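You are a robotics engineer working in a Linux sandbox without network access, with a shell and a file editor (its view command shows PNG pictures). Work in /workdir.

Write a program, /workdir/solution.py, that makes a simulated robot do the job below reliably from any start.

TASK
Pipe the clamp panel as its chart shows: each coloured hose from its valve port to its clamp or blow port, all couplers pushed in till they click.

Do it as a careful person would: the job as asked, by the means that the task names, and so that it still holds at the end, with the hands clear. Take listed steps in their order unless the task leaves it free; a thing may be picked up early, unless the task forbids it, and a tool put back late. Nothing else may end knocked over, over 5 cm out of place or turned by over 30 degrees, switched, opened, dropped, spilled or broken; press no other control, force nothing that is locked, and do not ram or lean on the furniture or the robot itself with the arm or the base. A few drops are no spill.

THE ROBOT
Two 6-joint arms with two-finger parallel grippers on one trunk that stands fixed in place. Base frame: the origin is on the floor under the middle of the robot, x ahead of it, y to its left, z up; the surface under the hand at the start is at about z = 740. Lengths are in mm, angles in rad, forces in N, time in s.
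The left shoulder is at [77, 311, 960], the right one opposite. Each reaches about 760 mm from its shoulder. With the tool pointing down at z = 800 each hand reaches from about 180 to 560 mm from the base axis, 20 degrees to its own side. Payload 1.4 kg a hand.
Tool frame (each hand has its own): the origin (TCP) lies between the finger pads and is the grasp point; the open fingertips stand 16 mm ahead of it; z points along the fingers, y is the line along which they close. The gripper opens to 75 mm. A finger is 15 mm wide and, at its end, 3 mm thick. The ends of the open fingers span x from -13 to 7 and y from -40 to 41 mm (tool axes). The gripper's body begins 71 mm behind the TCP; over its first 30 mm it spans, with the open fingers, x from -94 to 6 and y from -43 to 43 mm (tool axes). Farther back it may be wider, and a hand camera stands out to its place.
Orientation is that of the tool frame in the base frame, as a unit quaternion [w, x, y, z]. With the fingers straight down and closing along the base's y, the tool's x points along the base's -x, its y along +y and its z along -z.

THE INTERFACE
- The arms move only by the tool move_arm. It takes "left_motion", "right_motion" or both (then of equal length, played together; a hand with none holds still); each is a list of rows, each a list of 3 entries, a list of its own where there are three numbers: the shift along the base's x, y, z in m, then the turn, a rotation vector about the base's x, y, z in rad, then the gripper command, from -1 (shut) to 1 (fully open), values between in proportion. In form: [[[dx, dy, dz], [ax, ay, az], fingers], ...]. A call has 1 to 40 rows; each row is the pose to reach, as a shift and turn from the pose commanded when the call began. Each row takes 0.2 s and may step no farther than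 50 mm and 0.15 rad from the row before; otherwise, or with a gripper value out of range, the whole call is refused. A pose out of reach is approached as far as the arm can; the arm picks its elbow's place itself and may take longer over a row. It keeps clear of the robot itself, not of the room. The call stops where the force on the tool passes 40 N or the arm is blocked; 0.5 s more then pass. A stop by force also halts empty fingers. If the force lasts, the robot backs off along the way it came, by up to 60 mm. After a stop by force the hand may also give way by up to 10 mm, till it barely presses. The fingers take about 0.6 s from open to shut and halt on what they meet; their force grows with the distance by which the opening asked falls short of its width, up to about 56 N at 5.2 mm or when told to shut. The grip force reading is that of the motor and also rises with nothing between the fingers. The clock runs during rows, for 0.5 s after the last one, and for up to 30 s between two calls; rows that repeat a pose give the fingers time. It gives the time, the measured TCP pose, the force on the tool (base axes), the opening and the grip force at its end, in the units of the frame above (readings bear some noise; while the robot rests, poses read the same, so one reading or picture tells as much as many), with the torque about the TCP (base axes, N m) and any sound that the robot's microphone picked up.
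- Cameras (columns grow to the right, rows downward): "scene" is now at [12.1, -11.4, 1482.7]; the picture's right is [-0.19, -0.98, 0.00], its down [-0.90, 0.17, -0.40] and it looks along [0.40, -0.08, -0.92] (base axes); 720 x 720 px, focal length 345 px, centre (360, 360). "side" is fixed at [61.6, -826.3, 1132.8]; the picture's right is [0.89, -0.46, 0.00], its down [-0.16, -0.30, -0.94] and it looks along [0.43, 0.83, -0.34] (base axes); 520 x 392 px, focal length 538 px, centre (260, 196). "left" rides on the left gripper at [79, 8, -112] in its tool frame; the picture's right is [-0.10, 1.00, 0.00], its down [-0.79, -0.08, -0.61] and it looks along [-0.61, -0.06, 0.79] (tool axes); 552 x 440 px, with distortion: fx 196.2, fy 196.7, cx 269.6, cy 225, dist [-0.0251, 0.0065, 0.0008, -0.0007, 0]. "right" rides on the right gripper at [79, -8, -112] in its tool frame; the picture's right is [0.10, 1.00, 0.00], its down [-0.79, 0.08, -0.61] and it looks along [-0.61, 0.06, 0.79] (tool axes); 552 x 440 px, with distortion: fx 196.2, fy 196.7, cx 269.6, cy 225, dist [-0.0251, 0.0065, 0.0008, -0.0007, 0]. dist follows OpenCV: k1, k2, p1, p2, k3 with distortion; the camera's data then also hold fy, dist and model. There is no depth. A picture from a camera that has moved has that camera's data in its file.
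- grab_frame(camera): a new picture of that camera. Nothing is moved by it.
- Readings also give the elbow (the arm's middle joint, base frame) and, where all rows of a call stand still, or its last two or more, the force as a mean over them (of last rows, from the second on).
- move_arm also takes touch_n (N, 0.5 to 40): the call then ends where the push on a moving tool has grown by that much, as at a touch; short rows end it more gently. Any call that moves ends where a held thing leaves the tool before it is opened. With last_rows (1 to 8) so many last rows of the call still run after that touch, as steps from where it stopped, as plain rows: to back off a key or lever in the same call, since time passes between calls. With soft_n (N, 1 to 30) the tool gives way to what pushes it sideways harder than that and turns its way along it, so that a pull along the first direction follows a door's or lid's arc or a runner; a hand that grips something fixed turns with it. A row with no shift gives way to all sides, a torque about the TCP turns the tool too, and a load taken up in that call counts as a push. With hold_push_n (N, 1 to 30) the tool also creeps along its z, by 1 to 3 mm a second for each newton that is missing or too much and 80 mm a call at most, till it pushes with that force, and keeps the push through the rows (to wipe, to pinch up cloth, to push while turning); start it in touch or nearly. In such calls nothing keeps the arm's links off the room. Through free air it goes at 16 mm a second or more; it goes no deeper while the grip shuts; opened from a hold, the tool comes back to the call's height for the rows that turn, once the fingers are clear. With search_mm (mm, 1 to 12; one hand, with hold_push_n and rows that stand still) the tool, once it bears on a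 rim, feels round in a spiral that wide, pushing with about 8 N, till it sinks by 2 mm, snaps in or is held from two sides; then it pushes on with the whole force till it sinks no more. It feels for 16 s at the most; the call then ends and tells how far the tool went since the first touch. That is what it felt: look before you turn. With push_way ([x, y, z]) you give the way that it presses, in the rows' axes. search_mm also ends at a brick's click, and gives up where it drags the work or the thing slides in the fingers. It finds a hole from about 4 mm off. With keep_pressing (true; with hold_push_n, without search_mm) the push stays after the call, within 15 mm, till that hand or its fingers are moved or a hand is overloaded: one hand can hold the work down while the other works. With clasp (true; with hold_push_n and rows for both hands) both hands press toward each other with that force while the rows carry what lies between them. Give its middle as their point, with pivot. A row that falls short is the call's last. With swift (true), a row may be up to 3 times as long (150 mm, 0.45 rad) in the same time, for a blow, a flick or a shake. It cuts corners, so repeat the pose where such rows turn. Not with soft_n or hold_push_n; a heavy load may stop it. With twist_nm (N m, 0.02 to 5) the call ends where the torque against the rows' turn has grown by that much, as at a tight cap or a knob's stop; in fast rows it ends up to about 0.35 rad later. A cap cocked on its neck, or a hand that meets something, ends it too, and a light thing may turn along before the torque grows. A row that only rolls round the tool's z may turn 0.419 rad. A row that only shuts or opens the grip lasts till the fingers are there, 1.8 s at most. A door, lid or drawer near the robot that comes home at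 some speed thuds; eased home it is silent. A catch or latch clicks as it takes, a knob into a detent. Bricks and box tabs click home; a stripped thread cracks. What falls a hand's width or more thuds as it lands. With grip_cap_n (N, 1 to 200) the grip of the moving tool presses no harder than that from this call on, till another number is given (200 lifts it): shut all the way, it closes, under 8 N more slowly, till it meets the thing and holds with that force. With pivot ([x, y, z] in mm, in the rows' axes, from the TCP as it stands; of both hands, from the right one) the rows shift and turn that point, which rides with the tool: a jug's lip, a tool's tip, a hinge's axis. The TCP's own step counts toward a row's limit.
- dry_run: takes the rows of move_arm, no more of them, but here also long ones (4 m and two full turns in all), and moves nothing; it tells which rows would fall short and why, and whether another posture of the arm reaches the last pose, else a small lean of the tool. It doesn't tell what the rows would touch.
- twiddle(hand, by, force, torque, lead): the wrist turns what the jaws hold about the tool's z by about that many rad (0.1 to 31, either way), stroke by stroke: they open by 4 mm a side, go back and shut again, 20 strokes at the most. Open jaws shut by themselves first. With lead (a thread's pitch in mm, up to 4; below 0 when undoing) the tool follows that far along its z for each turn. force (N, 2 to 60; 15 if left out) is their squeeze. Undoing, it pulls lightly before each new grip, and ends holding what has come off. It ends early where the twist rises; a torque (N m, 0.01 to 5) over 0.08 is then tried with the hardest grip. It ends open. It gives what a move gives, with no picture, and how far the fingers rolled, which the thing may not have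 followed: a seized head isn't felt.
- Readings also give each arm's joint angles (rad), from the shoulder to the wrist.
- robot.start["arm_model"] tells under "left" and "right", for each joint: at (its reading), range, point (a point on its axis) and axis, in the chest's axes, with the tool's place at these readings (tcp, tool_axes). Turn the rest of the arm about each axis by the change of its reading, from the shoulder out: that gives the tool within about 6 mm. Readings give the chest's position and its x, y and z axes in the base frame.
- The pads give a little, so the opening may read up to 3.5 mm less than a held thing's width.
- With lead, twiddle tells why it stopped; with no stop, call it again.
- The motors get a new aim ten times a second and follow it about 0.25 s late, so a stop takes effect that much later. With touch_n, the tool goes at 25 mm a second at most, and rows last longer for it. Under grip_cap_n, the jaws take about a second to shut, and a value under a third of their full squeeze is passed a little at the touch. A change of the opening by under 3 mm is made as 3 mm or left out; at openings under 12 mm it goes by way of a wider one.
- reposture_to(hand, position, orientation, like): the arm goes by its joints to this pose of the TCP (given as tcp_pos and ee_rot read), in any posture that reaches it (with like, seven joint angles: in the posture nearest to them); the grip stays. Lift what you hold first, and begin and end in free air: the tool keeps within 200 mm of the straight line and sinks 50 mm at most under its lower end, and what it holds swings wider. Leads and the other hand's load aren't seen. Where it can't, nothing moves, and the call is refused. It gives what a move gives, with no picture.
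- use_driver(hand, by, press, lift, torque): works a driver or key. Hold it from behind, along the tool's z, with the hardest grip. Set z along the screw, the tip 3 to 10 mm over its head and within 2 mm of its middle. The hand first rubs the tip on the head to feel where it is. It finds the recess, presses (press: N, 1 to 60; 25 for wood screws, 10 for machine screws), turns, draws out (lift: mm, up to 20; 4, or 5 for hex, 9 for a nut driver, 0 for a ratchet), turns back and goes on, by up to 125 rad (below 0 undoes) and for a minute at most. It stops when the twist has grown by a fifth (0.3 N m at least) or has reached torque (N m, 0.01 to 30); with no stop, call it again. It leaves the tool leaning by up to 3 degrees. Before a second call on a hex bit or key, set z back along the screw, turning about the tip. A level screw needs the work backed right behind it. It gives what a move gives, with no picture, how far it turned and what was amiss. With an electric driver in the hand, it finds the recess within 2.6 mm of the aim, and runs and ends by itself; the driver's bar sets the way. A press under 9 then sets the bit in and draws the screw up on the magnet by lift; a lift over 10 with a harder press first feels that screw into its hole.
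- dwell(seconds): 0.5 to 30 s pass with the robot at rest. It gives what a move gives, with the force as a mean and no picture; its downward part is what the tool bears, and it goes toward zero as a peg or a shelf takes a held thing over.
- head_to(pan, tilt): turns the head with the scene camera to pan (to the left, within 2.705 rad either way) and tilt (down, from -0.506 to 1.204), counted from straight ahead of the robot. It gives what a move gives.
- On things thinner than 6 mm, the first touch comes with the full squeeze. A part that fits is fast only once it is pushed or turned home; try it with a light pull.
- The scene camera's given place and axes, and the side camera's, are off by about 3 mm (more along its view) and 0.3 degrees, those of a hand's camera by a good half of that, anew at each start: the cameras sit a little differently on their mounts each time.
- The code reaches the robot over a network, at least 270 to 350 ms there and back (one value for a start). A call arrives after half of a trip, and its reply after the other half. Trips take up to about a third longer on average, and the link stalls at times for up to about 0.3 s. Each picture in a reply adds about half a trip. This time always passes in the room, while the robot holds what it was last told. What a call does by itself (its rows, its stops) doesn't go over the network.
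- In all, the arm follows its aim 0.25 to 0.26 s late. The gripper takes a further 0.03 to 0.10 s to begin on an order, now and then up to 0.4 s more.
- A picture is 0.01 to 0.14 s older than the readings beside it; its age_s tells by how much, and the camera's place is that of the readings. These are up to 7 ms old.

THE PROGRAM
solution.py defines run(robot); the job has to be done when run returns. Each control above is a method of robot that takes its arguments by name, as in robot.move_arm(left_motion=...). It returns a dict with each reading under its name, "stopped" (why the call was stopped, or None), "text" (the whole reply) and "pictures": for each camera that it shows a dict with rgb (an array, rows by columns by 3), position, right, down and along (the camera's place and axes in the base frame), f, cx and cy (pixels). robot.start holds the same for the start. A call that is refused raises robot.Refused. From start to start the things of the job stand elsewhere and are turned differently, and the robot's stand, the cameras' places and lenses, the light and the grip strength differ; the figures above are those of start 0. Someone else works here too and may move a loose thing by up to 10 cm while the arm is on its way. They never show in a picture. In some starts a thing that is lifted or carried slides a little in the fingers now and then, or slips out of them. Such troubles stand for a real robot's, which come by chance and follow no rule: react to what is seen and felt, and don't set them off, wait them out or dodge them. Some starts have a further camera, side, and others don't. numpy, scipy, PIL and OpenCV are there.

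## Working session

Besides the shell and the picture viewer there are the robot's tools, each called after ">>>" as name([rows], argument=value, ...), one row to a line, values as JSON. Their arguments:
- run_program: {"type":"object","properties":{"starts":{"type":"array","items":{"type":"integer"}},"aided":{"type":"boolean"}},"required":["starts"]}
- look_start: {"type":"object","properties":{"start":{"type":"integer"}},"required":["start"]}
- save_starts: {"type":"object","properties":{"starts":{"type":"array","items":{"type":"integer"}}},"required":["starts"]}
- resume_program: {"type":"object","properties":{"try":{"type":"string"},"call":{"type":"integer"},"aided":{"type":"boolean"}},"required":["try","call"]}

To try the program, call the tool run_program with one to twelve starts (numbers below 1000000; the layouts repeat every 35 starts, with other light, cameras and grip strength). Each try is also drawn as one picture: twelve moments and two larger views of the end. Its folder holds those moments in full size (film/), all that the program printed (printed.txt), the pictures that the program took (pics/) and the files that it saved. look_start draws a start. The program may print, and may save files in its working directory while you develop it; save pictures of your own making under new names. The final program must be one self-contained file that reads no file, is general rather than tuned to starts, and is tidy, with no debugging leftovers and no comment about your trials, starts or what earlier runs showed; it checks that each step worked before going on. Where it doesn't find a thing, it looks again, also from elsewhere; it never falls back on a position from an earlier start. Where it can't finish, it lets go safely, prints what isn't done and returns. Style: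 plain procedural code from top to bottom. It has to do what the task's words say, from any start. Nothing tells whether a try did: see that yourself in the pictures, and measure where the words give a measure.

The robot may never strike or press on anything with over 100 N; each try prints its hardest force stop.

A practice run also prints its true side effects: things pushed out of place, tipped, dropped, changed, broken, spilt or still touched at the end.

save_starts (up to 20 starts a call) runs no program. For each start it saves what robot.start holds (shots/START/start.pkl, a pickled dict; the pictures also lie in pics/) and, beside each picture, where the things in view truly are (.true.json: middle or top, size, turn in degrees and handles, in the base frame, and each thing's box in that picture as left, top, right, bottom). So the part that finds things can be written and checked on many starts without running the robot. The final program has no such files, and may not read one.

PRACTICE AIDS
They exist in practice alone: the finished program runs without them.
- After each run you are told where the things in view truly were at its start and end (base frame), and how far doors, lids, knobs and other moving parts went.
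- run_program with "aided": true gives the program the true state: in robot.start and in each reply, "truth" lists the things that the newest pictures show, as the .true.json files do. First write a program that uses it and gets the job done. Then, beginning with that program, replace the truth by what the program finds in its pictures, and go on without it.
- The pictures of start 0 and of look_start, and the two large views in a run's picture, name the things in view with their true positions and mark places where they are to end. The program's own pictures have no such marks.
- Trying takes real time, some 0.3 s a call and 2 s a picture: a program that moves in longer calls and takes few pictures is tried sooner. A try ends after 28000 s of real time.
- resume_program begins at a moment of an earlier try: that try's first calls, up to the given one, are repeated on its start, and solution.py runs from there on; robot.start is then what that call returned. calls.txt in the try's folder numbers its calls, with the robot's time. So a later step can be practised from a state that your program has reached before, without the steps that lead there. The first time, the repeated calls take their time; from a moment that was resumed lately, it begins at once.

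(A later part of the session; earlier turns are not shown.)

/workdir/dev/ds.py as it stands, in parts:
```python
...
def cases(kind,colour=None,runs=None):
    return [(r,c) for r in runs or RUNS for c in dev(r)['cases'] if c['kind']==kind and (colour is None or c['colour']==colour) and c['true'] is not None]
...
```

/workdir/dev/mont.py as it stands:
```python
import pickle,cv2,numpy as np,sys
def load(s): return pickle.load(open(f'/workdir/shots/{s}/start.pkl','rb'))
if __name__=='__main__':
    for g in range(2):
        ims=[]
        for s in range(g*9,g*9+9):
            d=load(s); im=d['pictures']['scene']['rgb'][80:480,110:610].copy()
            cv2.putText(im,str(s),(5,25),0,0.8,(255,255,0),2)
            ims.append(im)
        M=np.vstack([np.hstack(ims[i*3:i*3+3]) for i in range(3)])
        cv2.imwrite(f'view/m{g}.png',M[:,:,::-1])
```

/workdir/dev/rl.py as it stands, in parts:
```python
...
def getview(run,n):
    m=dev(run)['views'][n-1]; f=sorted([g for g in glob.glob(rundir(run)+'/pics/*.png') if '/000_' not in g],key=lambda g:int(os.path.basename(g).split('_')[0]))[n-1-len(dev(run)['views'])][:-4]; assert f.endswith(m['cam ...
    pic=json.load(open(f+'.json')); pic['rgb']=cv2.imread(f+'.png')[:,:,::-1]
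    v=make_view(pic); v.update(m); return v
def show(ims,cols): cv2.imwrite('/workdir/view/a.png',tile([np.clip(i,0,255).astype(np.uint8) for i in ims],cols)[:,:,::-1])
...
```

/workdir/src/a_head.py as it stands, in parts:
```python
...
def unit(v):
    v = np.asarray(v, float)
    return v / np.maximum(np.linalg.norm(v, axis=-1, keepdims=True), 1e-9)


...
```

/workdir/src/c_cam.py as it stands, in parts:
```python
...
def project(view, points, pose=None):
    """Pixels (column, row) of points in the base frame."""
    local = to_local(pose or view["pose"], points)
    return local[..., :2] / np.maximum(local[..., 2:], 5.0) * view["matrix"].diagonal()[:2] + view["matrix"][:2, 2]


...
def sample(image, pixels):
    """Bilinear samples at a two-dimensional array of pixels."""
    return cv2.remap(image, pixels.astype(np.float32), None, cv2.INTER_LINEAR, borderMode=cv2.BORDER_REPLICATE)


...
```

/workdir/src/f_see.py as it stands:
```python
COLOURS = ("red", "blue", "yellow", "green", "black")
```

```bash
cd /workdir; cat src/e_look.py src/f_see.py; echo; cat src/z_dev.py; cat dev/build.py
```

```text
# ---------------------------------------------------------------- looking

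def screens(job):
    """What may stand in a camera's way: each tool's pose and gap, and balls that fill the rest of the arms."""
    tools, balls = [], []
    for hand in HANDS:
        gap = job["reply"][hand + "_finger_gap"]
        centres, radii = arm_balls(job, hand, joints_now(job, hand)[None], gap)
        tools.append((tool_now(job, hand), gap))
        balls.append(np.c_[centres[0], radii][to_local(tools[-1][0], centres[0])[:, 2] < -70])
    return tools, np.concatenate(balls)


def hidden_pixels(view, target=None):
    """The pixels that the arms cover; with a target, only by their parts in front of it."""
    tools, balls = view["screens"]
    eye = view["pose"][0]
    solids = []
    for tool, gap in tools:
        for side in (-1, 1):
            faces = [to_base(tool, np.c_[FINGER[:, 0], side * (gap / 2 + outer * FINGER[:, 2]), FINGER[:, 1]]) for outer in (0, 1)]
            if target is None:
                in_front = True
            elif length(target - tool[0]) < 35:
                in_front = side * to_local(tool, eye)[1] > gap / 2
            else:
                in_front = length(faces[0] - eye).min() < length(target - eye)
            if in_front:
                solids += [np.r_[faces[0][k:k + 4], faces[1][k:k + 4]] for k in range(0, len(FINGER) - 2, 2)]
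    far = length(balls[:, :3] - eye)
    balls = balls[(far > 70) & (far < (np.inf if target is None else length(target - eye)))]
    sight = unit(balls[:, :3] - eye)
    across = unit(np.cross(sight, view["pose"][1][:, 0]))
    solids += list(balls[:, None, :3] + balls[:, 3, None, None] * (ring(0, 1, 10)[:, :2] @ np.stack([across, np.cross(sight, across)], 1)))
    mask = np.zeros(view["rgb"].shape[:2], np.uint8)
    for corners in solids:
        if to_local(view["pose"], corners)[:, 2].min() > 5:
            fill_hull(mask, project(view, corners), 1)
    return mask


def camera_at(job, trim, hand, joints):
    return compose(tool_at(trim, hand, joints), nudged(job["mount"][hand], trim[TRIM_ROWS[hand][MOUNT]]))


def look(job, camera):
    """Take a picture. Where a hand's camera sees the panel, this also improves that arm's calibration."""
    view = make_view(job["robot"].grab_frame(camera=camera)["pictures"][camera])
    view["screens"] = screens(job)
    if camera not in HANDS:
        view["pose"] = job.get("head", view["pose"])
        return view
    joints = solve_joints(camera, compose(view["pose"], inverse(job["mount"][camera])))
    view["pose"] = expected = camera_at(job, job["trim"], camera, joints)
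    view["hidden"] = hidden_pixels(view)
    slopes = np.zeros((6, len(FIRST_TRIM)))
    for k in np.r_[:4, TRIM_ROWS[camera].ravel()]:
        change = 0.01 * FIRST_DOUBT[k] * np.eye(len(FIRST_TRIM))[k]
        slopes[:, k] = step_between(expected, camera_at(job, job["trim"] + change, camera, joints)) / change[k]
    spread = slopes @ job["doubt"] @ slopes.T + np.diag([0.5] * 3 + [0.0015] * 3) ** 2
    told = register(view, job["panel"], spread)
    view["sure"] = told is not None
    if view["sure"]:
        gain = job["doubt"] @ slopes.T @ np.linalg.inv(spread)
        job["trim"] += gain @ step_between(expected, view["pose"])
        job["doubt"] -= gain @ (spread - np.linalg.inv(np.linalg.inv(spread) + told)) @ gain.T
        job["doubt"] = (job["doubt"] + job["doubt"].T) / 2
        view["screens"] = screens(job)
    view.update(joints=joints, expected=expected)  # DEV
    return view


def in_sight(job, hand, tools, points):
    """Whether points lie in the part of a hand's picture that its own gripper leaves free."""
    eyes, axes = compose(tools, job["mount"][hand])
    x, y, z = np.moveaxis((points - eyes[:, None]) @ axes, -1, 0)
    return (abs(x) < 1.1 * z) & (y > -0.9 * z) & (y < np.clip(abs(x) - 0.62 * z, -0.3 * z, 0.3 * z))


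def viewpoint(job, hand, coupler, across, facing):
    """A free pose from which a hand sees a coupler from near by, across a given direction, and the panel too."""
    count = 8000
    targets = to_base(coupler, times((2, 18, 34), UP))
    sight = unit(level(RANDOM.uniform(-np.pi, np.pi, count)) - times(np.tan(RANDOM.uniform(0.35, 1.4, count)), UP))
    far = RANDOM.uniform(130, 300, count)
    within = unit(np.c_[RANDOM.uniform(-1.0, 1.0, count), RANDOM.uniform(-0.8, 0.1, count), np.ones(count)])
    axes = turn(times(RANDOM.uniform(-np.pi, np.pi, count), sight)) @ turn(np.pi * unit(sight + within))
    eyes = targets[1] - times(far, sight)
    tools = compose((eyes, axes), inverse(job["mount"][hand]))
    joints = joints_to(job, hand, tools)
    marks = in_sight(job, hand, tools, to_base(job["panel"], np.r_[VALVE_PORTS, CLAMP_PORTS] - 20 * UP)).sum(1)
    worth = (length(np.cross(sight, across)) * length(np.cross(sight, coupler[1][:, 2])) * (2 + np.minimum(marks, 6))
             * (1 - facing * dot(sight, across)) / far / (6 + length(joints - joints_now(job, hand))))
    usable = np.flatnonzero((leeway(joints) > 0.1) & in_sight(job, hand, tools, targets).all(1))
    other = OTHER[hand]
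    places, sizes = arm_balls(job, other, joints_now(job, other)[None], job["reply"][other + "_finger_gap"])
    things = np.r_[hose_balls(job), np.c_[places[0], sizes]]
    things = things[cdist(things[:, :3], targets).min(1) > 18]
    for target, loss in zip(targets, (0.25, 0.5, 0.7)):
        back = unit(eyes[usable] - target)
        along = np.maximum(back @ (things[:, :3] - target).T, 0)
        miss = np.sqrt(np.maximum(length(things[:, :3] - target) ** 2 - along ** 2, 0)) - things[:, 3]
        worth[usable] *= np.interp(miss.min(1), (2, 10), (loss, 1))
        worth[usable] *= np.where(bench_distance(job, target + times(np.arange(12, 100, 8)[:, None], back)).min(0) < 0, loss, 1)
    for batch in np.array_split(usable[np.argsort(-worth[usable])], len(usable) // 60 + 1):
        for k in batch[clearance(job, hand, joints[batch], job["gap"][hand]) > 32] if len(batch) else ():
            return tools[0][k], tools[1][k]
    raise RuntimeError(f"the {hand} hand finds no place to look from")


def pose_by_panel(job, hand, x, y, z, heading, lean):
    """A pose given for the left hand in the panel's frame and in degrees; for the right hand it is mirrored."""
    return compose(job["panel"], (np.array([x, y * SIDE[hand], z]), tool_axes(heading * SIDE[hand] * DEGREE, lean * DEGREE)))


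def calibrate(job, hand):
    """Look at the panel from several postures."""
    sure = 0
    for place in [(20, 110, 190, -30, 5), (-20, 150, 110, 0, -25), (30, -40, 130, -10, 5), (50, 80, 130, -115, 15),
                  (0, 40, 140, -70, 35), (0, 120, 220, -60, 0), (60, 0, 200, 0, 0)]:
        if sure < 5:
            travel(job, hand, pose_by_panel(job, hand, *place))
            sure += look(job, hand)["sure"]
    park(job, hand)
    if sure < 3:
        raise RuntimeError(f"the {hand} hand's camera doesn't find the panel")


COLOURS = ("red", "blue", "yellow", "green", "black")



# ================================================================ development only
import pickle, time, traceback
np.set_printoptions(precision=1, suppress=True, linewidth=200)
DEV = {"views": [], "cases": [], "truth": {}, "n": 0, "calls": 0, "track": []}


def log(*a):
    job = DEV.get("job")
    with open("log.txt", "a") as f:
        print("%6.1f c%d" % (job["reply"]["clock"] if job else 0, DEV["calls"]), *a, file=f)


class Spy:
    def __init__(self, robot):
        self.robot = robot; self.start = robot.start; self.Refused = robot.Refused

    def __getattr__(self, name):
        def call(**kw):
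            r = getattr(self.robot, name)(**kw)
            DEV["calls"] += 1
            if r.get("truth") is not None:
                DEV["now"] = r["truth"]
            if r.get("heard") or r.get("stopped"):
                log("   !", r.get("heard"), r.get("stopped"))
            if name == "move_arm":
                extra = [l for l in r["text"].split("\n") if not l.startswith(("left_", "right_", "chest", "head", "clock", "heard", "stopped")) and "joints allow" not in l]
                if extra: log("   text", extra)
            return r
        return call


def true_panel(job):
    p = job["panel"][0]
    return np.array([round(p[0] / 50) * 50, round((p[1] + 10) / 50) * 50 - 10, 740.0]), np.eye(3)


def true_ends(job, colour, things=None):
    things = things or DEV.get("now") or []
    hose = [t for t in things if t["name"] == colour + " air hose"]
    out = []
    for t in things:
        if t["name"] == colour + " coupler" and hose:
            c = np.array(t["centre"]); corners = np.array(hose[0]["corners"])
            a = unit(corners[length(corners - c).argmin()] - c)
            tilt = np.radians(t["tilt"])
            a = np.r_[unit(a[:2] + 1e-6) * np.sin(tilt), abs(np.cos(tilt)) * (1 if a[2] >= 0 else -1)]
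            y = unit(np.cross(UP + 1e-3 * AHEAD, a))
            out.append(compose(job["panel"], compose(inverse(true_panel(job)), (c - 20 * a, np.c_[np.cross(y, a), y, a]))))
    return out


_look = look
def look(job, camera):
    DEV["job"] = job
    view = _look(job, camera)
    DEV["n"] += 1
    view.update(n=DEV["n"], camera=camera, truth=DEV.get("now"), call=DEV["calls"])
    DEV["views"].append({k: v for k, v in view.items() if k not in ("rgb", "hidden")})
    if camera in HANDS:
        d = view.get("dbg"); s = step_between(view["expected"], view["pose"])
        log("   look", DEV["n"], camera, view["sure"], d and "%d/%d" % (d[2].sum(), d[3]), s[:3], np.degrees(s[3:]).round(1))
    return view


def peek(job):
    if MODE.get("peek"):
        log("peek", look(job, "side")["n"], look(job, "scene")["n"])


def note_push(job, hand, port, force, reached):
    me = held_now(job, hand)
    t = min([t for t in DEV.get("now") or [] if "coupler" in t["name"]], key=lambda t: length(t["centre"] - me[0]), default=None)
    tr = t and (to_base(job["panel"], to_local(true_panel(job), t["centre"])) - port - 20 * UP, t["tilt"])
    log("   push", force, "reached %.1f" % reached, (me[0] - port)[:2], "true", tr, "F", job["reply"][hand + "_force"])


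_drive = drive
def drive(job, routes, pace=1.0):
    before = {h: joints_now(job, h) for h in routes}
    _drive(job, routes, pace)
    for h in routes:
        DEV["track"].append((h, before[h], solve_joints(h, job["aim"][h]), joints_now(job, h)))


def traced(f):
    def g(job, *a, **k):
        log(f.__name__, *[x for x in a if isinstance(x, str)])
        t = time.process_time(); r = f(job, *a, **k)
        return r
    return g


def nearest_true(job, colour, guess, views):
    ends = [e for v in views for e in true_ends(job, colour, v["truth"])]
    if not ends: return None
    e = min(ends[::-1], key=lambda e: length(e[0] - guess[0]))
    w = np.cross(guess[1][:, 2], e[1][:, 2])
    return e[0], turn(unit(w) * np.arctan2(length(w), guess[1][:, 2] @ e[1][:, 2])) @ guess[1]


def case(job, kind, colour, views, guess, hand=None):
    true = nearest_true(job, colour, guess, views)
    DEV["cases"].append(dict(kind=kind, colour=colour, views=[v["n"] for v in views], guess=guess, true=true, hand=hand,
                             tool=hand and tool_now(job, hand), ends={c: list(e) for c, e in job["ends"].items()}, plugged=dict(job["plugged"])))
    if true: log("   case", kind, colour, "true-guess", to_local(guess, true[0]), np.degrees(true[1][:, 2] @ guess[1])[:2])
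    return true


if MODE.get("truth"):
    def survey(job, colour):
        views = [look(job, c) for c in ("scene", "left", "right")]
        case(job, "survey", colour, views, job["panel"])
        for c in COLOURS:
            n = job["plugged"][c]; ends = job["ends"][c][:n]
            for v in views:
                ends += [e for e in true_ends(job, c, v["truth"]) if all(length(e[0] - o[0]) > 15 for o in ends)]
            job["ends"][c] = ends
        log("survey", colour, [(to_local(job["panel"], e[0]), e[1][:, 2]) for e in job["ends"][colour]])
        if MODE.get("peek"): log("peek", look(job, "side")["n"])

    def measure_coupler(job, colour, views, end):
        return case(job, "free", colour, views, end)

    def measure_held(job, hand, colour, views):
        return case(job, "held", colour, views, held_now(job, hand), hand) or held_now(job, hand)

    def find_hanging(job, colour, giver):
        other = OTHER[giver]
        travel(job, other, (np.array([330.0, 170 * SIDE[other], 1100]), tool_axes(-70 * DEGREE * SIDE[other], 60 * DEGREE)))
        job["reply"] = job["robot"].dwell(seconds=1.0)
        held = held_now(job, giver)
        end = case(job, "hang", colour, [look(job, c) for c in ("scene", "left", "right")], shifted(held, -150 * UP), giver)
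        log("arch", to_local(held, end[0]), np.degrees(bearing(to_local(held, end[0]))).round())
        return end

_pipe_hose = pipe_hose
def pipe_hose(job, colour, *a):
    DEV.setdefault("states", {})[DEV["calls"]] = pickle.dumps({k: v for k, v in job.items() if k not in ("robot", "reply")})
    log("STEP", colour, job["plugged"][colour])
    _pipe_hose(job, colour, *a)

for _n in "take pick_up hand_over let_go bring_first_end bring_second_end swing_out plug push_home viewpoint".split():
    globals()[_n] = traced(globals()[_n])

_run = run
def run(robot):
    try:
        _run(Spy(robot))
    except Exception:
        log(traceback.format_exc()); print(traceback.format_exc()[-200:])
    job = DEV.pop("job")
    DEV["state"] = {k: v for k, v in job.items() if k not in ("robot", "reply")}
    pickle.dump(DEV, open("dev.pkl", "wb"))
    print("plugged", job["plugged"], "clock", job["reply"]["clock"])
#!/usr/bin/env python3
"""build.py [final | key=value ...]"""
import sys,glob
def source(final=False,mode=None):
    s=''
    for f in sorted(glob.glob('/workdir/src/[a-y]_*.py')): s+=open(f).read()
    if final: return ''.join(l for l in s.splitlines(True) if not l.rstrip().endswith('# DEV'))
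    return s+'\nMODE = %r\n'%(mode or {})+open('/workdir/src/z_dev.py').read()
if __name__=='__main__':
    a=sys.argv[1:]
    s=source(True) if a==['final'] else source(False,{k:eval(v) for k,v in (x.split('=') for x in a)})
    compile(s,'solution.py','exec'); open('/workdir/solution.py','w').write(s); print(len(s.splitlines()),'lines')
```

```bash
cd /workdir; cat src/g_job.py
```

```text
# ---------------------------------------------------------------- handling the hoses

SEATED_DEPTH = 13.0
OPEN_GAP, WIDE_GAP = 30.0, 65.0
# For each valve port from the left: the hand that plugs it, and the bearing at which the hose's other end waits.
FIRST_ENDS = [("left", 100), ("right", 80), ("right", 118), ("right", -100), ("right", -100)]
# The order of work, which leaves every port free on the side that its hand comes from.
ORDER = (1, 2, 2, 1, 3, 3, 4, 4, 0, 0)


def hold_for(slant, wrap, free):
    """A coupler's pose in the tool's frame.

    It slants against the tool's x; the fingertips wrap so far past its axis and leave so much of its tip free.
    """
    axes = turn(times(-np.pi / 2 - slant, LEFT))
    sin, cos = np.sin(slant), np.cos(slant)
    return times(10 * sin + 16 * cos - wrap, axes[..., 0]) - times(free + 16 * sin + 7 * cos, axes[..., 2]), axes


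def holding(job, hand, coupler):
    """The tool's pose that puts the held coupler at this pose."""
    return compose(coupler, inverse(job["hold"][hand]))


def held_now(job, hand):
    return compose(tool_now(job, hand), job["hold"][hand])


def upright(place, heading, tilt=0.0):
    """A coupler's pose with its nipple down, for a hand with this heading; it may tilt away from the hand."""
    return np.asarray(place, float), turn(times(heading, UP)) @ turn(tilt * LEFT)


def check_grip(job, hand):
    if not 12.0 < job["reply"][hand + "_finger_gap"] < 16.5:
        raise RuntimeError(f"the {hand} hand doesn't hold a coupler")


def stand_off(grasp, hold, distance):
    return shifted(grasp, distance * (grasp[1] @ hold[1]) @ (-1, 0, 0.25))


def plan_grasp(job, hand, colour, end, slant, way, like=None):
    """The best grasp of a coupler from about this way, as its cost, the tool's pose and the hold."""
    rolls, slants, wraps, frees = combinations(np.arange(-180, 180, 7.5) * DEGREE, np.arange(10, 61, 5) * DEGREE,
                                               (7.3, 9.3, 11.8), (17.0, 22.0, 27.0))
    holds = hold_for(slants, wraps, frees)
    rolled = coupler_pose(end[0], end[1][:, 2])[1] @ turn(times(rolls, UP))
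    grasps = compose((end[0], rolled), inverse(holds))
    stages = np.stack([joints_to(job, hand, stand_off(grasps, holds, distance)) for distance in (4, 20, 55)], 1)
    ease = leeway(stages).min(1)
    costs = (abs(slants - slant) / 0.12 - 2 * rolled[:, :, 0] @ way - wraps / 12 + frees / 2 - 8 * np.minimum(ease, 0.25)
             + 0.4 * (stages[:, 0, 4:] ** 2).sum(1))
    if like is not None:
        costs += 4 * length(turn_between(like[1], grasps[1]))
    fingertips = np.stack([to_base(grasps, (x, side * (job["gap"][hand] / 2 + 2), 16)) for x in (7, -10) for side in (-1, 1)])
    costs[(ease < 0.04) | (bench_distance(job, fingertips).min(0) < -1.0)] = np.inf
    best = np.argsort(costs)
    best = np.r_[best[:60], best[60:300:4], best[300:1500:20]]
    room = clearance(job, hand, stages[best].reshape(-1, 6), job["gap"][hand], colour).reshape(-1, 3).min(1)
    costs = np.where(room > 1.0, costs[best] - 0.6 * np.minimum(room, 7.0), np.inf)
    k = best[costs.argmin()]
    return costs.min(), (grasps[0][k], grasps[1][k]), (holds[0][k], holds[1][k])


def take(job, hand, colour, end, slant, way=-UP):
    """Look at a coupler from two sides and grip it by its sleeve."""
    cost, grasp, hold = plan_grasp(job, hand, colour, end, slant, way)
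    if cost == np.inf:
        raise RuntimeError(f"the {hand} hand can't get at the {colour} coupler")
    travel(job, hand, viewpoint(job, hand, end, compose(grasp, hold)[1][:, 0], -0.9))
    views = [look(job, hand)]
    travel(job, hand, stand_off(grasp, hold, 55))
    views.append(look(job, hand))
    end = measure_coupler(job, colour, views, end)
    cost, grasp, hold = plan_grasp(job, hand, colour, end, slant, way, grasp)
    if cost == np.inf:
        raise RuntimeError(f"the {hand} hand can't get at the {colour} coupler")
    glide(job, hand, stand_off(grasp, hold, 40))
    glide(job, hand, stand_off(grasp, hold, 18))
    glide(job, hand, grasp, 0.2)
    set_gap(job, hand, 0.0)
    job["hold"][hand] = hold
    log("   grip", job["reply"][hand + "_finger_gap"], job["reply"][hand + "_gripper_force"], to_local(held_now(job, hand), to_base(end, 32 * UP)), hold[0], held_now(job, hand)[1][:, 0], "%.1f" % cost)  # DEV
    check_grip(job, hand)


def pick_up(job, colour):
    """Take a loose hose by one coupler and lift it till it hangs free. Returns the hand that has it."""
    plans = [(plan_grasp(job, hand, colour, end, 35 * DEGREE, -UP)[0], hand, k)
             for hand in HANDS for k, end in enumerate(job["ends"][colour])]
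    _, hand, k = min(plans)
    take(job, hand, colour, job["ends"][colour][k], 35 * DEGREE)
    job["ends"][colour] = []
    start = held_now(job, hand)
    along = start[1][:, 2]
    middle = np.clip(to_local(job["panel"], start[0] + 110 * along), (-10, -260, 340), (60, 260, 340))
    lifted = holding(job, hand, shifted(start, 70 * UP + 20 * AHEAD))
    high = holding(job, hand, upright(to_base(job["panel"], middle), np.clip(bearing(along), -0.3, 0.3) - 0.2))
    drive(job, {hand: [*straight(job, hand, tool_now(job, hand), lifted), joints_to(job, hand, high)]}, 0.6)
    loosen(job, hand)
    check_grip(job, hand)
    return hand


def hold_up(job, hand, colour):
    """Hold a hose up between the arms and find its free end. Returns where that hangs in the held coupler's frame."""
    travel(job, hand, holding(job, hand, upright((350, 30 * SIDE[hand], 1080), -30 * DEGREE * SIDE[hand])), 0.6)
    check_grip(job, hand)
    job["ends"][colour] = [find_hanging(job, colour, hand)]
    return to_local(held_now(job, hand), job["ends"][colour][0][0])


def hand_over(job, giver, colour, bend):
    """The other hand takes the hanging coupler, the hands change heights, and the first lets go.

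    A hose keeps the way it was first bent, so it is led off at this angle to the taker's heading.
    """
    taker, side, end = OTHER[giver], SIDE[giver], job["ends"][colour][0]
    job["gap"][taker] = WIDE_GAP
    first = bearing(end[0] - held_now(job, giver)[0]) * side / DEGREE + 140 - 0.56 * bend
    take(job, taker, colour, end, 30 * DEGREE, 20 * level(first * side * DEGREE))
    job["ends"][colour] = []
    place = np.array([450, -20 * side, 0])
    for part, height, span, other_height, tilt in [(0, 970, 135, 1070, 0), (0.7, 985, 160, 1025, 10), (1, 1005, 195, 990, 30),
                                                   (1, 1020, 220, 975, 40), (1, 1030, 135, 945, 0)]:
        poses = {taker: upright(place + height * UP, (first + part * (125 - bend - first)) * DEGREE * side),
                 giver: upright(place + span * level(125 * DEGREE * side) + other_height * UP, -55 * DEGREE * side, tilt * DEGREE)}
        drive(job, {hand: straight(job, hand, tool_now(job, hand), holding(job, hand, pose)) for hand, pose in poses.items()}, 0.5)
    loosen(job, taker)
    check_grip(job, taker)
    let_go(job, giver)
    return taker


def let_go(job, hand):
    """Open the fingers and draw them back off the coupler."""
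    back = -held_now(job, hand)[1][:, 0]
    job["hold"][hand] = None
    set_gap(job, hand, OPEN_GAP)
    start = tool_now(job, hand)
    clear = shifted(start, 28 * back + 6 * UP)
    drive(job, {hand: [*straight(job, hand, start, clear), *straight(job, hand, clear, shifted(clear, 15 * back + 50 * UP))]}, 0.35)


def push_lead(hand, joints, tip, force):
    """How far the joints' aims have to lead for a point of the tool to press straight down with this force."""
    return force * levers(hand, joints, tip) / 1000 / JOINT_STIFFNESS


def headings_at(job, hand, colour, port):
    """The headings from which the held coupler might be plugged into a port, and what each costs."""
    headings = np.arange(-130, 131, 4) * DEGREE
    stages = np.stack([joints_to(job, hand, holding(job, hand, upright(port + height * UP - back * level(headings), headings)))
                       for height, back in ((-SEATED_DEPTH, 0), (-7, 28), (20, 36), (15, 0), (60, 0))], 1)
    room = clearance(job, hand, stages[:, 1:].reshape(-1, 6), OPEN_GAP, colour, other_arm=False).reshape(-1, 4).min(1)
    pushing = stages[:, 0] + push_lead(hand, stages[:, 0], job["hold"][hand][0], 28.0)
    centres, radii = arm_balls(job, hand, pushing, OPEN_GAP)
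    ease = np.minimum(leeway(stages).min(1), leeway(pushing) + 0.1)
    costs = (np.interp(room, (-10, 2, 8), (40, 3, 0)) + np.interp(ease, (-0.2, 0.05, 0.25), (60, 2, 0))
             + np.interp((box_distance(centres, ROBOT_BOXES) - radii).min(1), (-30, 5), (8, 0)))
    return headings, costs


def bring_first_end(job, hand, colour, port, hang, direction):
    """Set a hose's hanging end down beside the ports, and carry the held one to just above its port."""
    park(job, OTHER[hand])
    job["ends"][colour] = []
    headings, costs = headings_at(job, hand, colour, port)
    outs, things = level(headings + bearing(hang)), hose_balls(job)
    landings = (port + (length(hang[:2]) + 65) * outs) * (1, 1, 0) + (TABLE_Z + 35) * UP
    costs += 6 * length(outs @ job["panel"][1] - level(direction))
    costs += np.interp(cdist(landings, things[:, :3]).min(1), (20, 55), (3, 0)) + np.interp(bench_distance(job, landings), (0, 25), (4, 0))
    heading, out, landing = (choices[costs.argmin()] for choices in (headings, outs, landings))
    touch = max(TABLE_Z - hang[2] - port[2], 30)
    plans = []
    for lag in (0.0, 0.1, 0.2, 0.3, 0.4):
        poses = [holding(job, hand, upright(port + reach * out + height * UP, heading * (1 - part * lag)))
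                 for reach, height, part in ((40, touch + 135, 1), (40, touch, 0.5), (0, 22, 0), (0, 12, 0))]
        route = np.concatenate([straight(job, hand, a, b) for a, b in zip(poses[:1] + poses, poses)])
        plans.append((min(leeway(route).min() / 0.06, clearance(job, hand, route, 15).min() / 15, 1.0), poses[0], route))
    _, top, route = max(plans, key=lambda plan: plan[0])
    log("first", np.degrees([heading, bearing(out)]), costs.min(), np.array([p[0] for p in plans]))  # DEV
    travel(job, hand, top, 0.6)
    job["reply"] = job["robot"].dwell(seconds=1.0)
    peek(job)  # DEV
    drive(job, {hand: route}, 0.4)
    loosen(job, hand)
    job["ends"][colour] = [upright(landing - 30 * UP, 0.0)]
    return heading


def swing_out(job, hand, colour, direction):
    """Take a hose that is plugged at one end lightly by its arch, and set the other end down at this bearing."""
    plugged, free = job["ends"][colour]
    crest = hose_line(plugged, free)[13]
    start = bearing((plugged[0] - free[0]) @ job["panel"][1])
    end = bearing(-level(direction))
    radius = max(length((crest - plugged[0])[:2]), 60)

    def pose(part, rise, lean):
        heading = start + part * (end - start) + bearing(job["panel"][1][:, 0])
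        return np.r_[plugged[0][:2], crest[2] + rise] - (radius + 15 * part) * level(heading), tool_axes(heading, lean)

    job["gap"][hand] = 50.0
    travel(job, hand, pose(0, 70, 0))
    glide(job, hand, pose(0, -6, 0))
    set_gap(job, hand, 4.5)
    log("   grip hose", job["reply"][hand + "_finger_gap"], job["reply"][hand + "_gripper_force"], crest)  # DEV
    peek(job)  # DEV
    drive(job, {hand: [joints_to(job, hand, pose(*station)) for station in
                       [(0, 30, -0.3), (0.5, 30, -0.3), (1, 30, -0.3), (1, -20, -0.1)]]}, 0.3)
    peek(job)  # DEV
    set_gap(job, hand, OPEN_GAP)
    glide(job, hand, pose(1, 70, 0))
    job["ends"][colour][1] = upright(np.r_[plugged[0][:2], TABLE_Z] + 170 * job["panel"][1] @ level(direction), 0.0)
    park(job, hand)


def bring_second_end(job, hand, colour, port):
    """Lift the held end of a plugged hose over the panel's blocks and carry it to just above a port."""
    headings, costs = headings_at(job, hand, colour, port)
    heading = headings[(costs + 2 * abs(headings + 85 * DEGREE * SIDE[hand])).argmin()]
    log("second", np.degrees(heading), costs[headings == heading])  # DEV
    del job["ends"][colour][1:]
    glide(job, hand, shifted(tool_now(job, hand), max(port[2] + 25 - held_now(job, hand)[0][2], 20) * UP))
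    drive(job, {hand: [joints_to(job, hand, holding(job, hand, upright(port + 35 * UP, heading)))]}, 0.4)
    loosen(job, hand)
    glide(job, hand, holding(job, hand, upright(port + 12 * UP, heading)))
    return heading


def push_home(job, hand, port, heading):
    """Lower the held coupler into a port and press, step by step, till it clicks. Returns whether it did."""
    lead = solve_joints(hand, job["aim"][hand]) - joints_now(job, hand)
    clicked = False
    for depth, force in ((3, 1), (7, 8), (10, 14), (12, 18), (13, 22), (13, 26), (13, 30)):
        joints = joints_to(job, hand, holding(job, hand, upright(port - depth * UP, heading)))
        drive(job, {hand: [joints + lead + push_lead(hand, joints, job["hold"][hand][0], force)]}, 0.25)
        reached = port[2] - held_now(job, hand)[0][2] - 0.3 * force
        clicked = "snap" in str(job["reply"].get("heard"))
        note_push(job, hand, port, force, reached)  # DEV
        if clicked or (force > 5 and reached < 2.0):
            break
    tip = np.r_[port[:2], port[2] - (SEATED_DEPTH if clicked else reached)]
    drive(job, {hand: [joints_to(job, hand, holding(job, hand, upright(tip, heading)))]}, 0.5)
    return clicked


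def plug(job, hand, colour, port, heading):
    """With the other hand watching, line the held coupler up over a port, push it in and let go."""
    watcher = OTHER[hand]
    check_grip(job, hand)
    job["ends"][colour].insert(job["plugged"][colour], upright(port + 5 * UP, heading))
    travel(job, watcher, viewpoint(job, watcher, upright(port + 5 * UP, heading), level(heading), 0.8))
    for _ in range(4):
        for height in (7, 5, 5):
            views = [look(job, watcher), look(job, hand)]
            check_grip(job, hand)
            coupler = measure_held(job, hand, colour, views)
            job["hold"][hand] = compose(inverse(tool_now(job, hand)), coupler)
            settle(job, hand, holding(job, hand, upright(port + height * UP, heading)), 0.8)
            if height < 7 and length((coupler[0] - port)[:2]) < 1.5:
                break
        if push_home(job, hand, port, heading):
            job["ends"][colour][job["plugged"][colour]] = upright(port - SEATED_DEPTH * UP, heading)
            job["plugged"][colour] += 1
            park(job, watcher)
            let_go(job, hand)
            park(job, hand)
            return
        glide(job, hand, holding(job, hand, upright(port + 12 * UP, heading)))
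    raise RuntimeError(f"the {colour} coupler doesn't click in")


def pipe_hose(job, colour, number):
    """Do the next step for one hose: its first end into the valve port, or its second into the clamp port."""
    plugger, direction = FIRST_ENDS[number]
    inward = direction * SIDE[plugger] > 0
    hand = next((hand for hand in HANDS if job["hold"][hand] is not None), None)
    if hand is None:
        survey(job, colour)
    if job["plugged"][colour] == 0:
        port = to_base(job["panel"], VALVE_PORTS[number])
        hand = hand or pick_up(job, colour)
        hang = hold_up(job, hand, colour)
        for count in range(3):
            if hand == plugger and (count > 0 or inward == (bearing(hang) * SIDE[hand] < -70 * DEGREE)):
                break
            hand = hand_over(job, hand, colour, 120 if inward and hand != plugger else 25)
            hang = hold_up(job, hand, colour)
        heading = bring_first_end(job, hand, colour, port, hang, direction * DEGREE)
    else:
        port = to_base(job["panel"], CLAMP_PORTS[number])
        if hand is None:
            plugged, end = job["ends"][colour]
            hand = "left" if direction > 0 else "right"
            if length(level(bearing(end[0] - plugged[0])) @ job["panel"][1] - level(direction * DEGREE)) > 0.5:
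                return swing_out(job, hand, colour, direction * DEGREE)
            take(job, hand, colour, end, 45 * DEGREE, 2 * level(bearing(plugged[0] - end[0])) - SIDE[hand] * LEFT - 2 * UP)
        heading = bring_second_end(job, hand, colour, port)
    plug(job, hand, colour, port, heading)


def begin(robot):
    start = robot.start
    job = {"robot": robot, "reply": start, "trim": FIRST_TRIM.copy(), "doubt": np.diag(FIRST_DOUBT ** 2),
           "aim": {hand: read_pose(start, hand) for hand in HANDS}, "gap": dict.fromkeys(HANDS, OPEN_GAP),
           "mount": {hand: compose(inverse(read_pose(start, hand)), make_view(start["pictures"][hand])["pose"]) for hand in HANDS},
           "hold": dict.fromkeys(HANDS), "ends": {colour: [] for colour in COLOURS}, "plugged": dict.fromkeys(COLOURS, 0)}
    drive(job, {hand: [solve_joints(hand, parked(hand))] for hand in HANDS})
    view = look(job, "scene")
    job["panel"] = find_panel(view)
    register(view, job["panel"], np.diag([3.0, 3.0, 5.0, 0.005, 0.005, 0.005]) ** 2)
    job["head"] = view["pose"]
    for hand in HANDS:
        calibrate(job, hand)
    return job


def recover(job):
    for hand in HANDS:
        if job["hold"][hand] is not None and job["reply"][hand + "_finger_gap"] < 12:
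            let_go(job, hand)
    for hand in HANDS:
        if job["hold"][hand] is None:
            park(job, hand)


def run(robot):
    job = begin(robot)
    for step, k in enumerate(ORDER):
        mishaps = 0
        while job["plugged"][COLOURS[k]] <= ORDER[:step].count(k) and mishaps < 3:
            try:
                pipe_hose(job, COLOURS[k], k)
            except RuntimeError as trouble:
                log("TROUBLE", trouble)  # DEV
                peek(job)  # DEV
                mishaps += 1
                recover(job)
        if mishaps > 2: break  # DEV
    survey(job, COLOURS[0])
```

```bash
cd /workdir; cat dev/ds.py dev/rl.py dev/ed.py dev/res.py; cat dev/ls_ dev/lq; ls; ls dev; ls runs* | head -80; df -h . | tail -1
```

```text
from rl import *
import rl
RUNS=['29','30.30','30.8','30.6','30.31','31.65','31.43','31.41','32']
def cases(kind,colour=None,runs=None):
    return [(r,c) for r in runs or RUNS for c in dev(r)['cases'] if c['kind']==kind and (colour is None or c['colour']==colour) and c['true'] is not None]
def crop(v,p,half=45,size=200,gamma=.75,marks=()):
    c=project(v,p); s=v['matrix'][0,0]/max(to_local(v['pose'],p)[2],20)*half
    M=np.array([[size/2/s,0,size/2-c[0]*size/2/s],[0,size/2/s,size/2-c[1]*size/2/s]])
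    im=cv2.warpAffine((255*(v['rgb']/255)**gamma).astype(np.uint8),M,(size,size),flags=cv2.INTER_CUBIC)
    for P,col in marks:
        for q in project(v,np.atleast_2d(P)): cv2.circle(im,tuple(int(x) for x in np.clip(M@np.r_[q,1],-999,999)),1,col,-1)
    return im
if __name__=='__main__':
    kind=sys.argv[1]; ims=[]
    L=cases(kind,sys.argv[2] if sys.argv[2]!='all' else None); n=int(sys.argv[3])
    for r,c in L[::max(1,len(L)//n)][:n]:
        for k in c['views']:
            v=getview(r,k); im=crop(v,to_base(c['true'],20*UP),marks=[(c['true'][0],(255,0,255))])
            cv2.putText(im,'%s %d %s'%(r,k,v['camera'][0]),(2,12),0,.4,(255,255,0),1); ims.append(im)
    show(ims,int(sys.argv[4]))
import sys,time,glob,pickle,json,os
from build import source
from mv import tile,rundir,ids
exec(compile(source(False,{}).split('\nMODE =')[0],'src','exec'))
np.set_printoptions(precision=1,suppress=True,linewidth=220)
def log(*a): print(*a)
def peek(job): pass
_C={}
def dev(run):
    if run not in _C: _C[run]=pickle.load(open(rundir(run)+'/dev.pkl','rb'))
    return _C[run]
def getview(run,n):
    m=dev(run)['views'][n-1]; f=sorted([g for g in glob.glob(rundir(run)+'/pics/*.png') if '/000_' not in g],key=lambda g:int(os.path.basename(g).split('_')[0]))[n-1-len(dev(run)['views'])][:-4]; assert f.endswith(m['camera'])
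    pic=json.load(open(f+'.json')); pic['rgb']=cv2.imread(f+'.png')[:,:,::-1]
    v=make_view(pic); v.update(m); return v
def show(ims,cols): cv2.imwrite('/workdir/view/a.png',tile([np.clip(i,0,255).astype(np.uint8) for i in ims],cols)[:,:,::-1])
if __name__=='__main__':
    a=sys.argv; ims=[]
    for n in ids(a[2]):
        v=getview(a[1],n); im=(255*(v['rgb']/255)**.75).astype(np.uint8)
        if im.shape[0]==720: im=cv2.resize(im[215:465,203:517],(552,440),interpolation=cv2.INTER_CUBIC)
        z=float(a[4]) if len(a)>4 else 1; im=cv2.resize(im,None,fx=z,fy=z,interpolation=cv2.INTER_AREA if z<1 else cv2.INTER_CUBIC)
        cv2.putText(im,'%d %s'%(n,v['camera']),(4,16),0,0.55,(255,255,0),1,cv2.LINE_AA); ims.append(im)
    show(ims,int(a[3]))
def sub(f,*pairs):
    p='/workdir/src/'+f; s=open(p).read()
    for a,b in zip(pairs[::2],pairs[1::2]):
        assert s.count(a)==1,(f,s.count(a),a[:80]); s=s.replace(a,b)
    open(p,'w').write(s)
def func(f,name,new):
    import re
    p='/workdir/src/'+f; s=open(p).read()
    m=re.search(r'^def %s\(.*?(?=^\S|\Z)'%name,s[s.index('def %s('%name):].replace('\n','\n',1),re.S|re.M)
    i=s.index('def %s('%name); j=re.search(r'\n(?=[^\s])',s[i:]); j=i+j.end() if j else len(s)
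    open(p,'w').write(s[:i]+(new.strip('\n')+'\n\n\n' if new.strip() else '')+s[j:])
#!/usr/bin/env python3
"""res.py RUN CALL [k=v..] : build a solution that resumes with the state that RUN had at that STEP"""
import sys,pickle
from build import source
from mv import rundir
st=pickle.load(open(rundir(sys.argv[1])+'/dev.pkl','rb'))['states'][int(sys.argv[2])]
s=source(False,{k:eval(v) for k,v in (x.split('=') for x in sys.argv[3:])})
s+='''
def begin(robot):
    job=pickle.loads(%r); job.update(robot=robot,reply=robot.start); DEV["job"]=job
    job["reply"]=robot.dwell(seconds=0.5); DEV["calls"]+=%s
    return job
'''%(st,sys.argv[2])
open('/workdir/solution.py','w').write(s)
#!/bin/bash
/workdir/dev/lg $1 3000 | grep "arch\|TROUBLE\|first \[\|STEP\|grip\|text\|Error" | cut -c1-130
#!/bin/bash
/workdir/dev/lg $1 2000 | grep -v "case free\|case hang\|False None\|push 1 \|push 8\|snap\|let_go\|push_home\| route\|bring_" | cut -c1-170 | tail -${2:-200}
dev
pics
runs
shots
solution.py
src
start0
view
ba.pkl
ba.py
ba2.pkl
build.py
camlib.py
ds.py
e1.py
e2.py
e3.py
e4.py
e5.py
e6.py
e7.py
e8.py
e9.py
ed.py
exp.py
idk.py
lg
lib0.py
lq
ls_
mont.py
mont2.py
mv.py
pan1.py
pan2.py
panels.pkl
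rect.py
reg.pkl
res.py
rl.py
t_arm.py
t_arm2.py
t_el.py
t_h.py
t_h2.py
t_ho.py
t_lay.py
t_ov.py
t_reg.py
t_sw.py
t_x.py
t_x2.py
tr.py
x1.py
003_start12
004_start12
005_start12
006_start12
007_start12
008_start12
009_start12
010_start12
011_start12
011_start19
011_start26
012_start12
013_start12
014_start12
015_start12
016_start12
017_start12
018_start12
019_start12
020_start12
021_start12
022_start12
023_start12
024_start12
025_start12
026_start12
027_start12
028_start12
029_start12
030_start30
030_start31
030_start6
030_start8
031_start41
031_start43
031_start65
032_start65
/dev/vda        252G  2.7G   79G   4% /
```

```bash
cd /workdir/dev; python3 -c "
from ds import *
for k in ('survey','free','held','hang'):
    print(k,[len(cases(k,c)) for c in COLOURS])
"; python3 ds.py free all 21 7
```

```text
survey [16, 11, 15, 13, 19]
free [9, 21, 15, 20, 20]
held [15, 17, 31, 26, 25]
hang [6, 14, 7, 13, 12]
```

View /workdir/view/a.png

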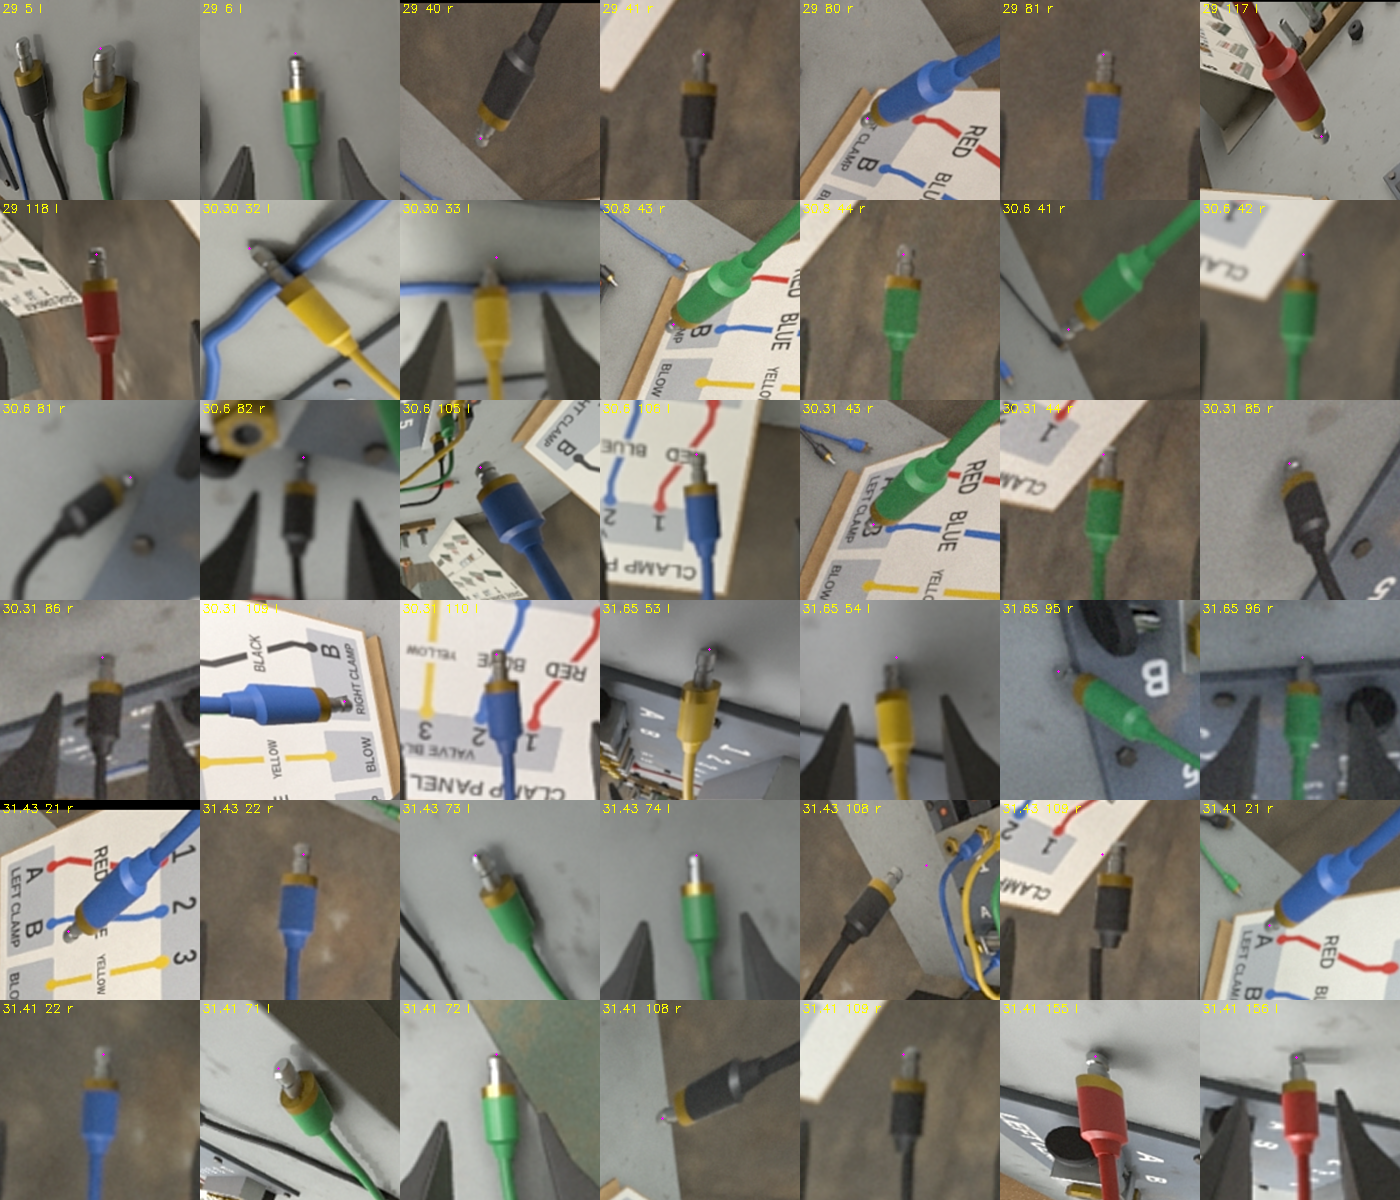

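```bash
cd /workdir/dev; python3 ds.py held all 21 7
```

```text
(no output)
```

View /workdir/view/a.png

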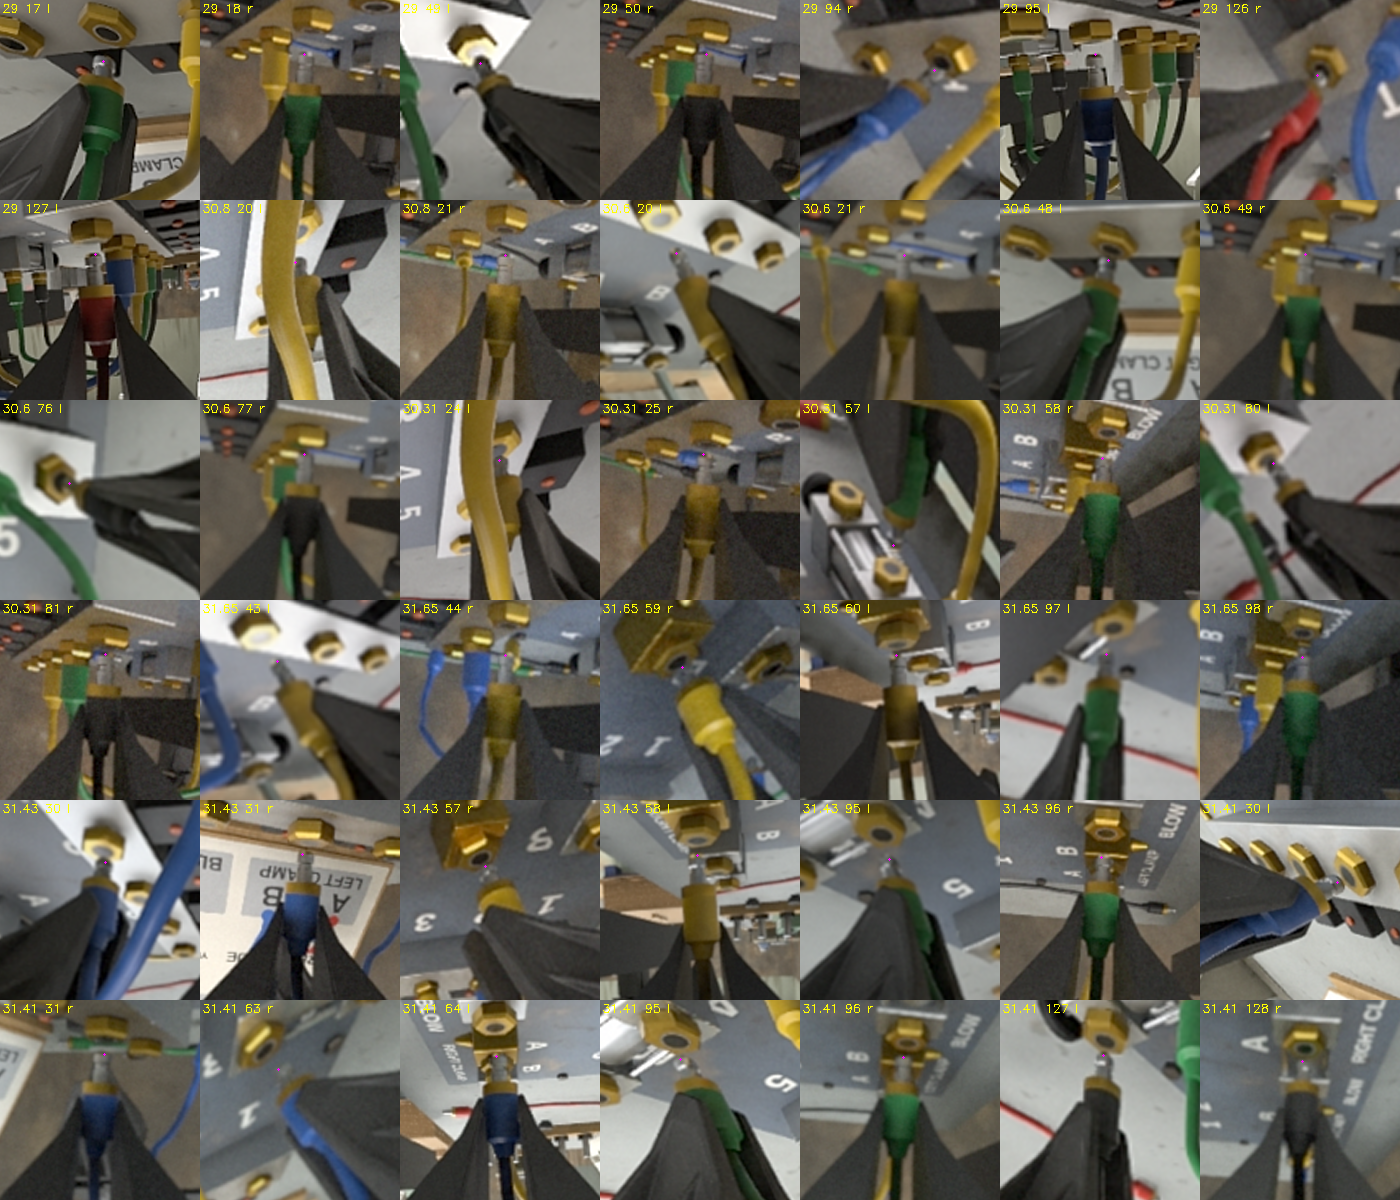

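```bash
cd /workdir/dev; cat > c1.py <<'E'
from ds import *
import mont
# table colour per start and camera
for s in range(0,35,3):
    st=pickle.load(open('/workdir/shots/%d/start.pkl'%s,'rb')); out=[]
    for c in ('scene','left','right'):
        rgb=np.asarray(st['pictures'][c]['rgb'],float).reshape(-1,3)+1
        g=rgb[(rgb.min(1)>0.78*rgb.max(1))&(rgb.min(1)>85)&(rgb.max(1)<245)]
        out.append('%s %4.2f %s'%(c[0],len(g)/len(rgb),np.round(np.median(g/g[:,1:2],0)*np.median(g[:,1]))))
    print(s,out)
D={}
for kind in('free','held'):
  for r,c in cases(kind)[::2]:
    v=getview(r,c['views'][1]); t=c['true']; a=t[1][:,2]
    side=unit(np.cross(a,v['pose'][0]-t[0])); fr=np.cross(side,a)
    for name,zs in ((c['colour'],(25,29)),('brass',(16.5,))):
        P=np.array([t[0]+z*a+7.5*(np.cos(f)*fr+np.sin(f)*side) for z in zs for f in(-.6,-.2,.2,.6)])
        D.setdefault(name,[]).extend(sample(v['rgb'],project(v,P)[None])[0])
im=np.full((700,1400,3),255,np.uint8)
for name,p in D.items():
    p=np.array(p); h=cv2.cvtColor(p[None]/255,cv2.COLOR_RGB2HSV)[0]
    for (H,S,V),q in zip(h,p):
        col=(255,0,255) if name=='brass' else tuple(int(x) for x in q)
        cv2.circle(im,(int(((H+40)%360)*2.5),int(690-S*680)),2,col,-1); cv2.circle(im,(920+int(V*470),int(690-S*680)),2,col,-1)
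for H in range(-40,320,20): cv2.putText(im,str(H),(int((H+40)*2.5),12),0,.35,(0,0,0))
for S in range(0,10): cv2.putText(im,'%.1f'%(S/10),(0,int(690-S*68)),0,.35,(0,0,0))
for V in range(0,255,25): cv2.putText(im,str(V),(920+int(V/255*470),12),0,.35,(0,0,0))
show([im],1)
E
python3 c1.py
```

```text
0 ['s 0.34 [150. 156. 147.]', 'l 0.20 [151. 153. 150.]', 'r 0.39 [124. 133. 133.]']
3 ['s 0.26 [138. 146. 146.]', 'l 0.21 [133. 137. 134.]', 'r 0.29 [142. 138. 128.]']
6 ['s 0.27 [148. 148. 135.]', 'l 0.20 [142. 144. 136.]', 'r 0.35 [132. 133. 128.]']
9 ['s 0.30 [159. 163. 154.]', 'l 0.39 [135. 140. 136.]', 'r 0.35 [131. 133. 132.]']
12 ['s 0.30 [156. 157. 145.]', 'l 0.37 [127. 126. 118.]', 'r 0.42 [152. 147. 140.]']
15 ['s 0.34 [172. 172. 165.]', 'l 0.39 [151. 155. 157.]', 'r 0.56 [162. 168. 169.]']
18 ['s 0.32 [180. 178. 165.]', 'l 0.39 [133. 136. 134.]', 'r 0.39 [131. 137. 135.]']
21 ['s 0.30 [164. 165. 148.]', 'l 0.22 [149. 148. 139.]', 'r 0.48 [142. 141. 131.]']
24 ['s 0.30 [159. 159. 144.]', 'l 0.22 [151. 151. 149.]', 'r 0.32 [140. 140. 137.]']
27 ['s 0.27 [158. 155. 144.]', 'l 0.29 [122. 124. 122.]', 'r 0.37 [134. 137. 132.]']
30 ['s 0.34 [162. 166. 150.]', 'l 0.22 [163. 164. 156.]', 'r 0.38 [145. 145. 133.]']
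33 ['s 0.26 [150. 152. 134.]', 'l 0.23 [145. 145. 138.]', 'r 0.38 [130. 135. 136.]']
```

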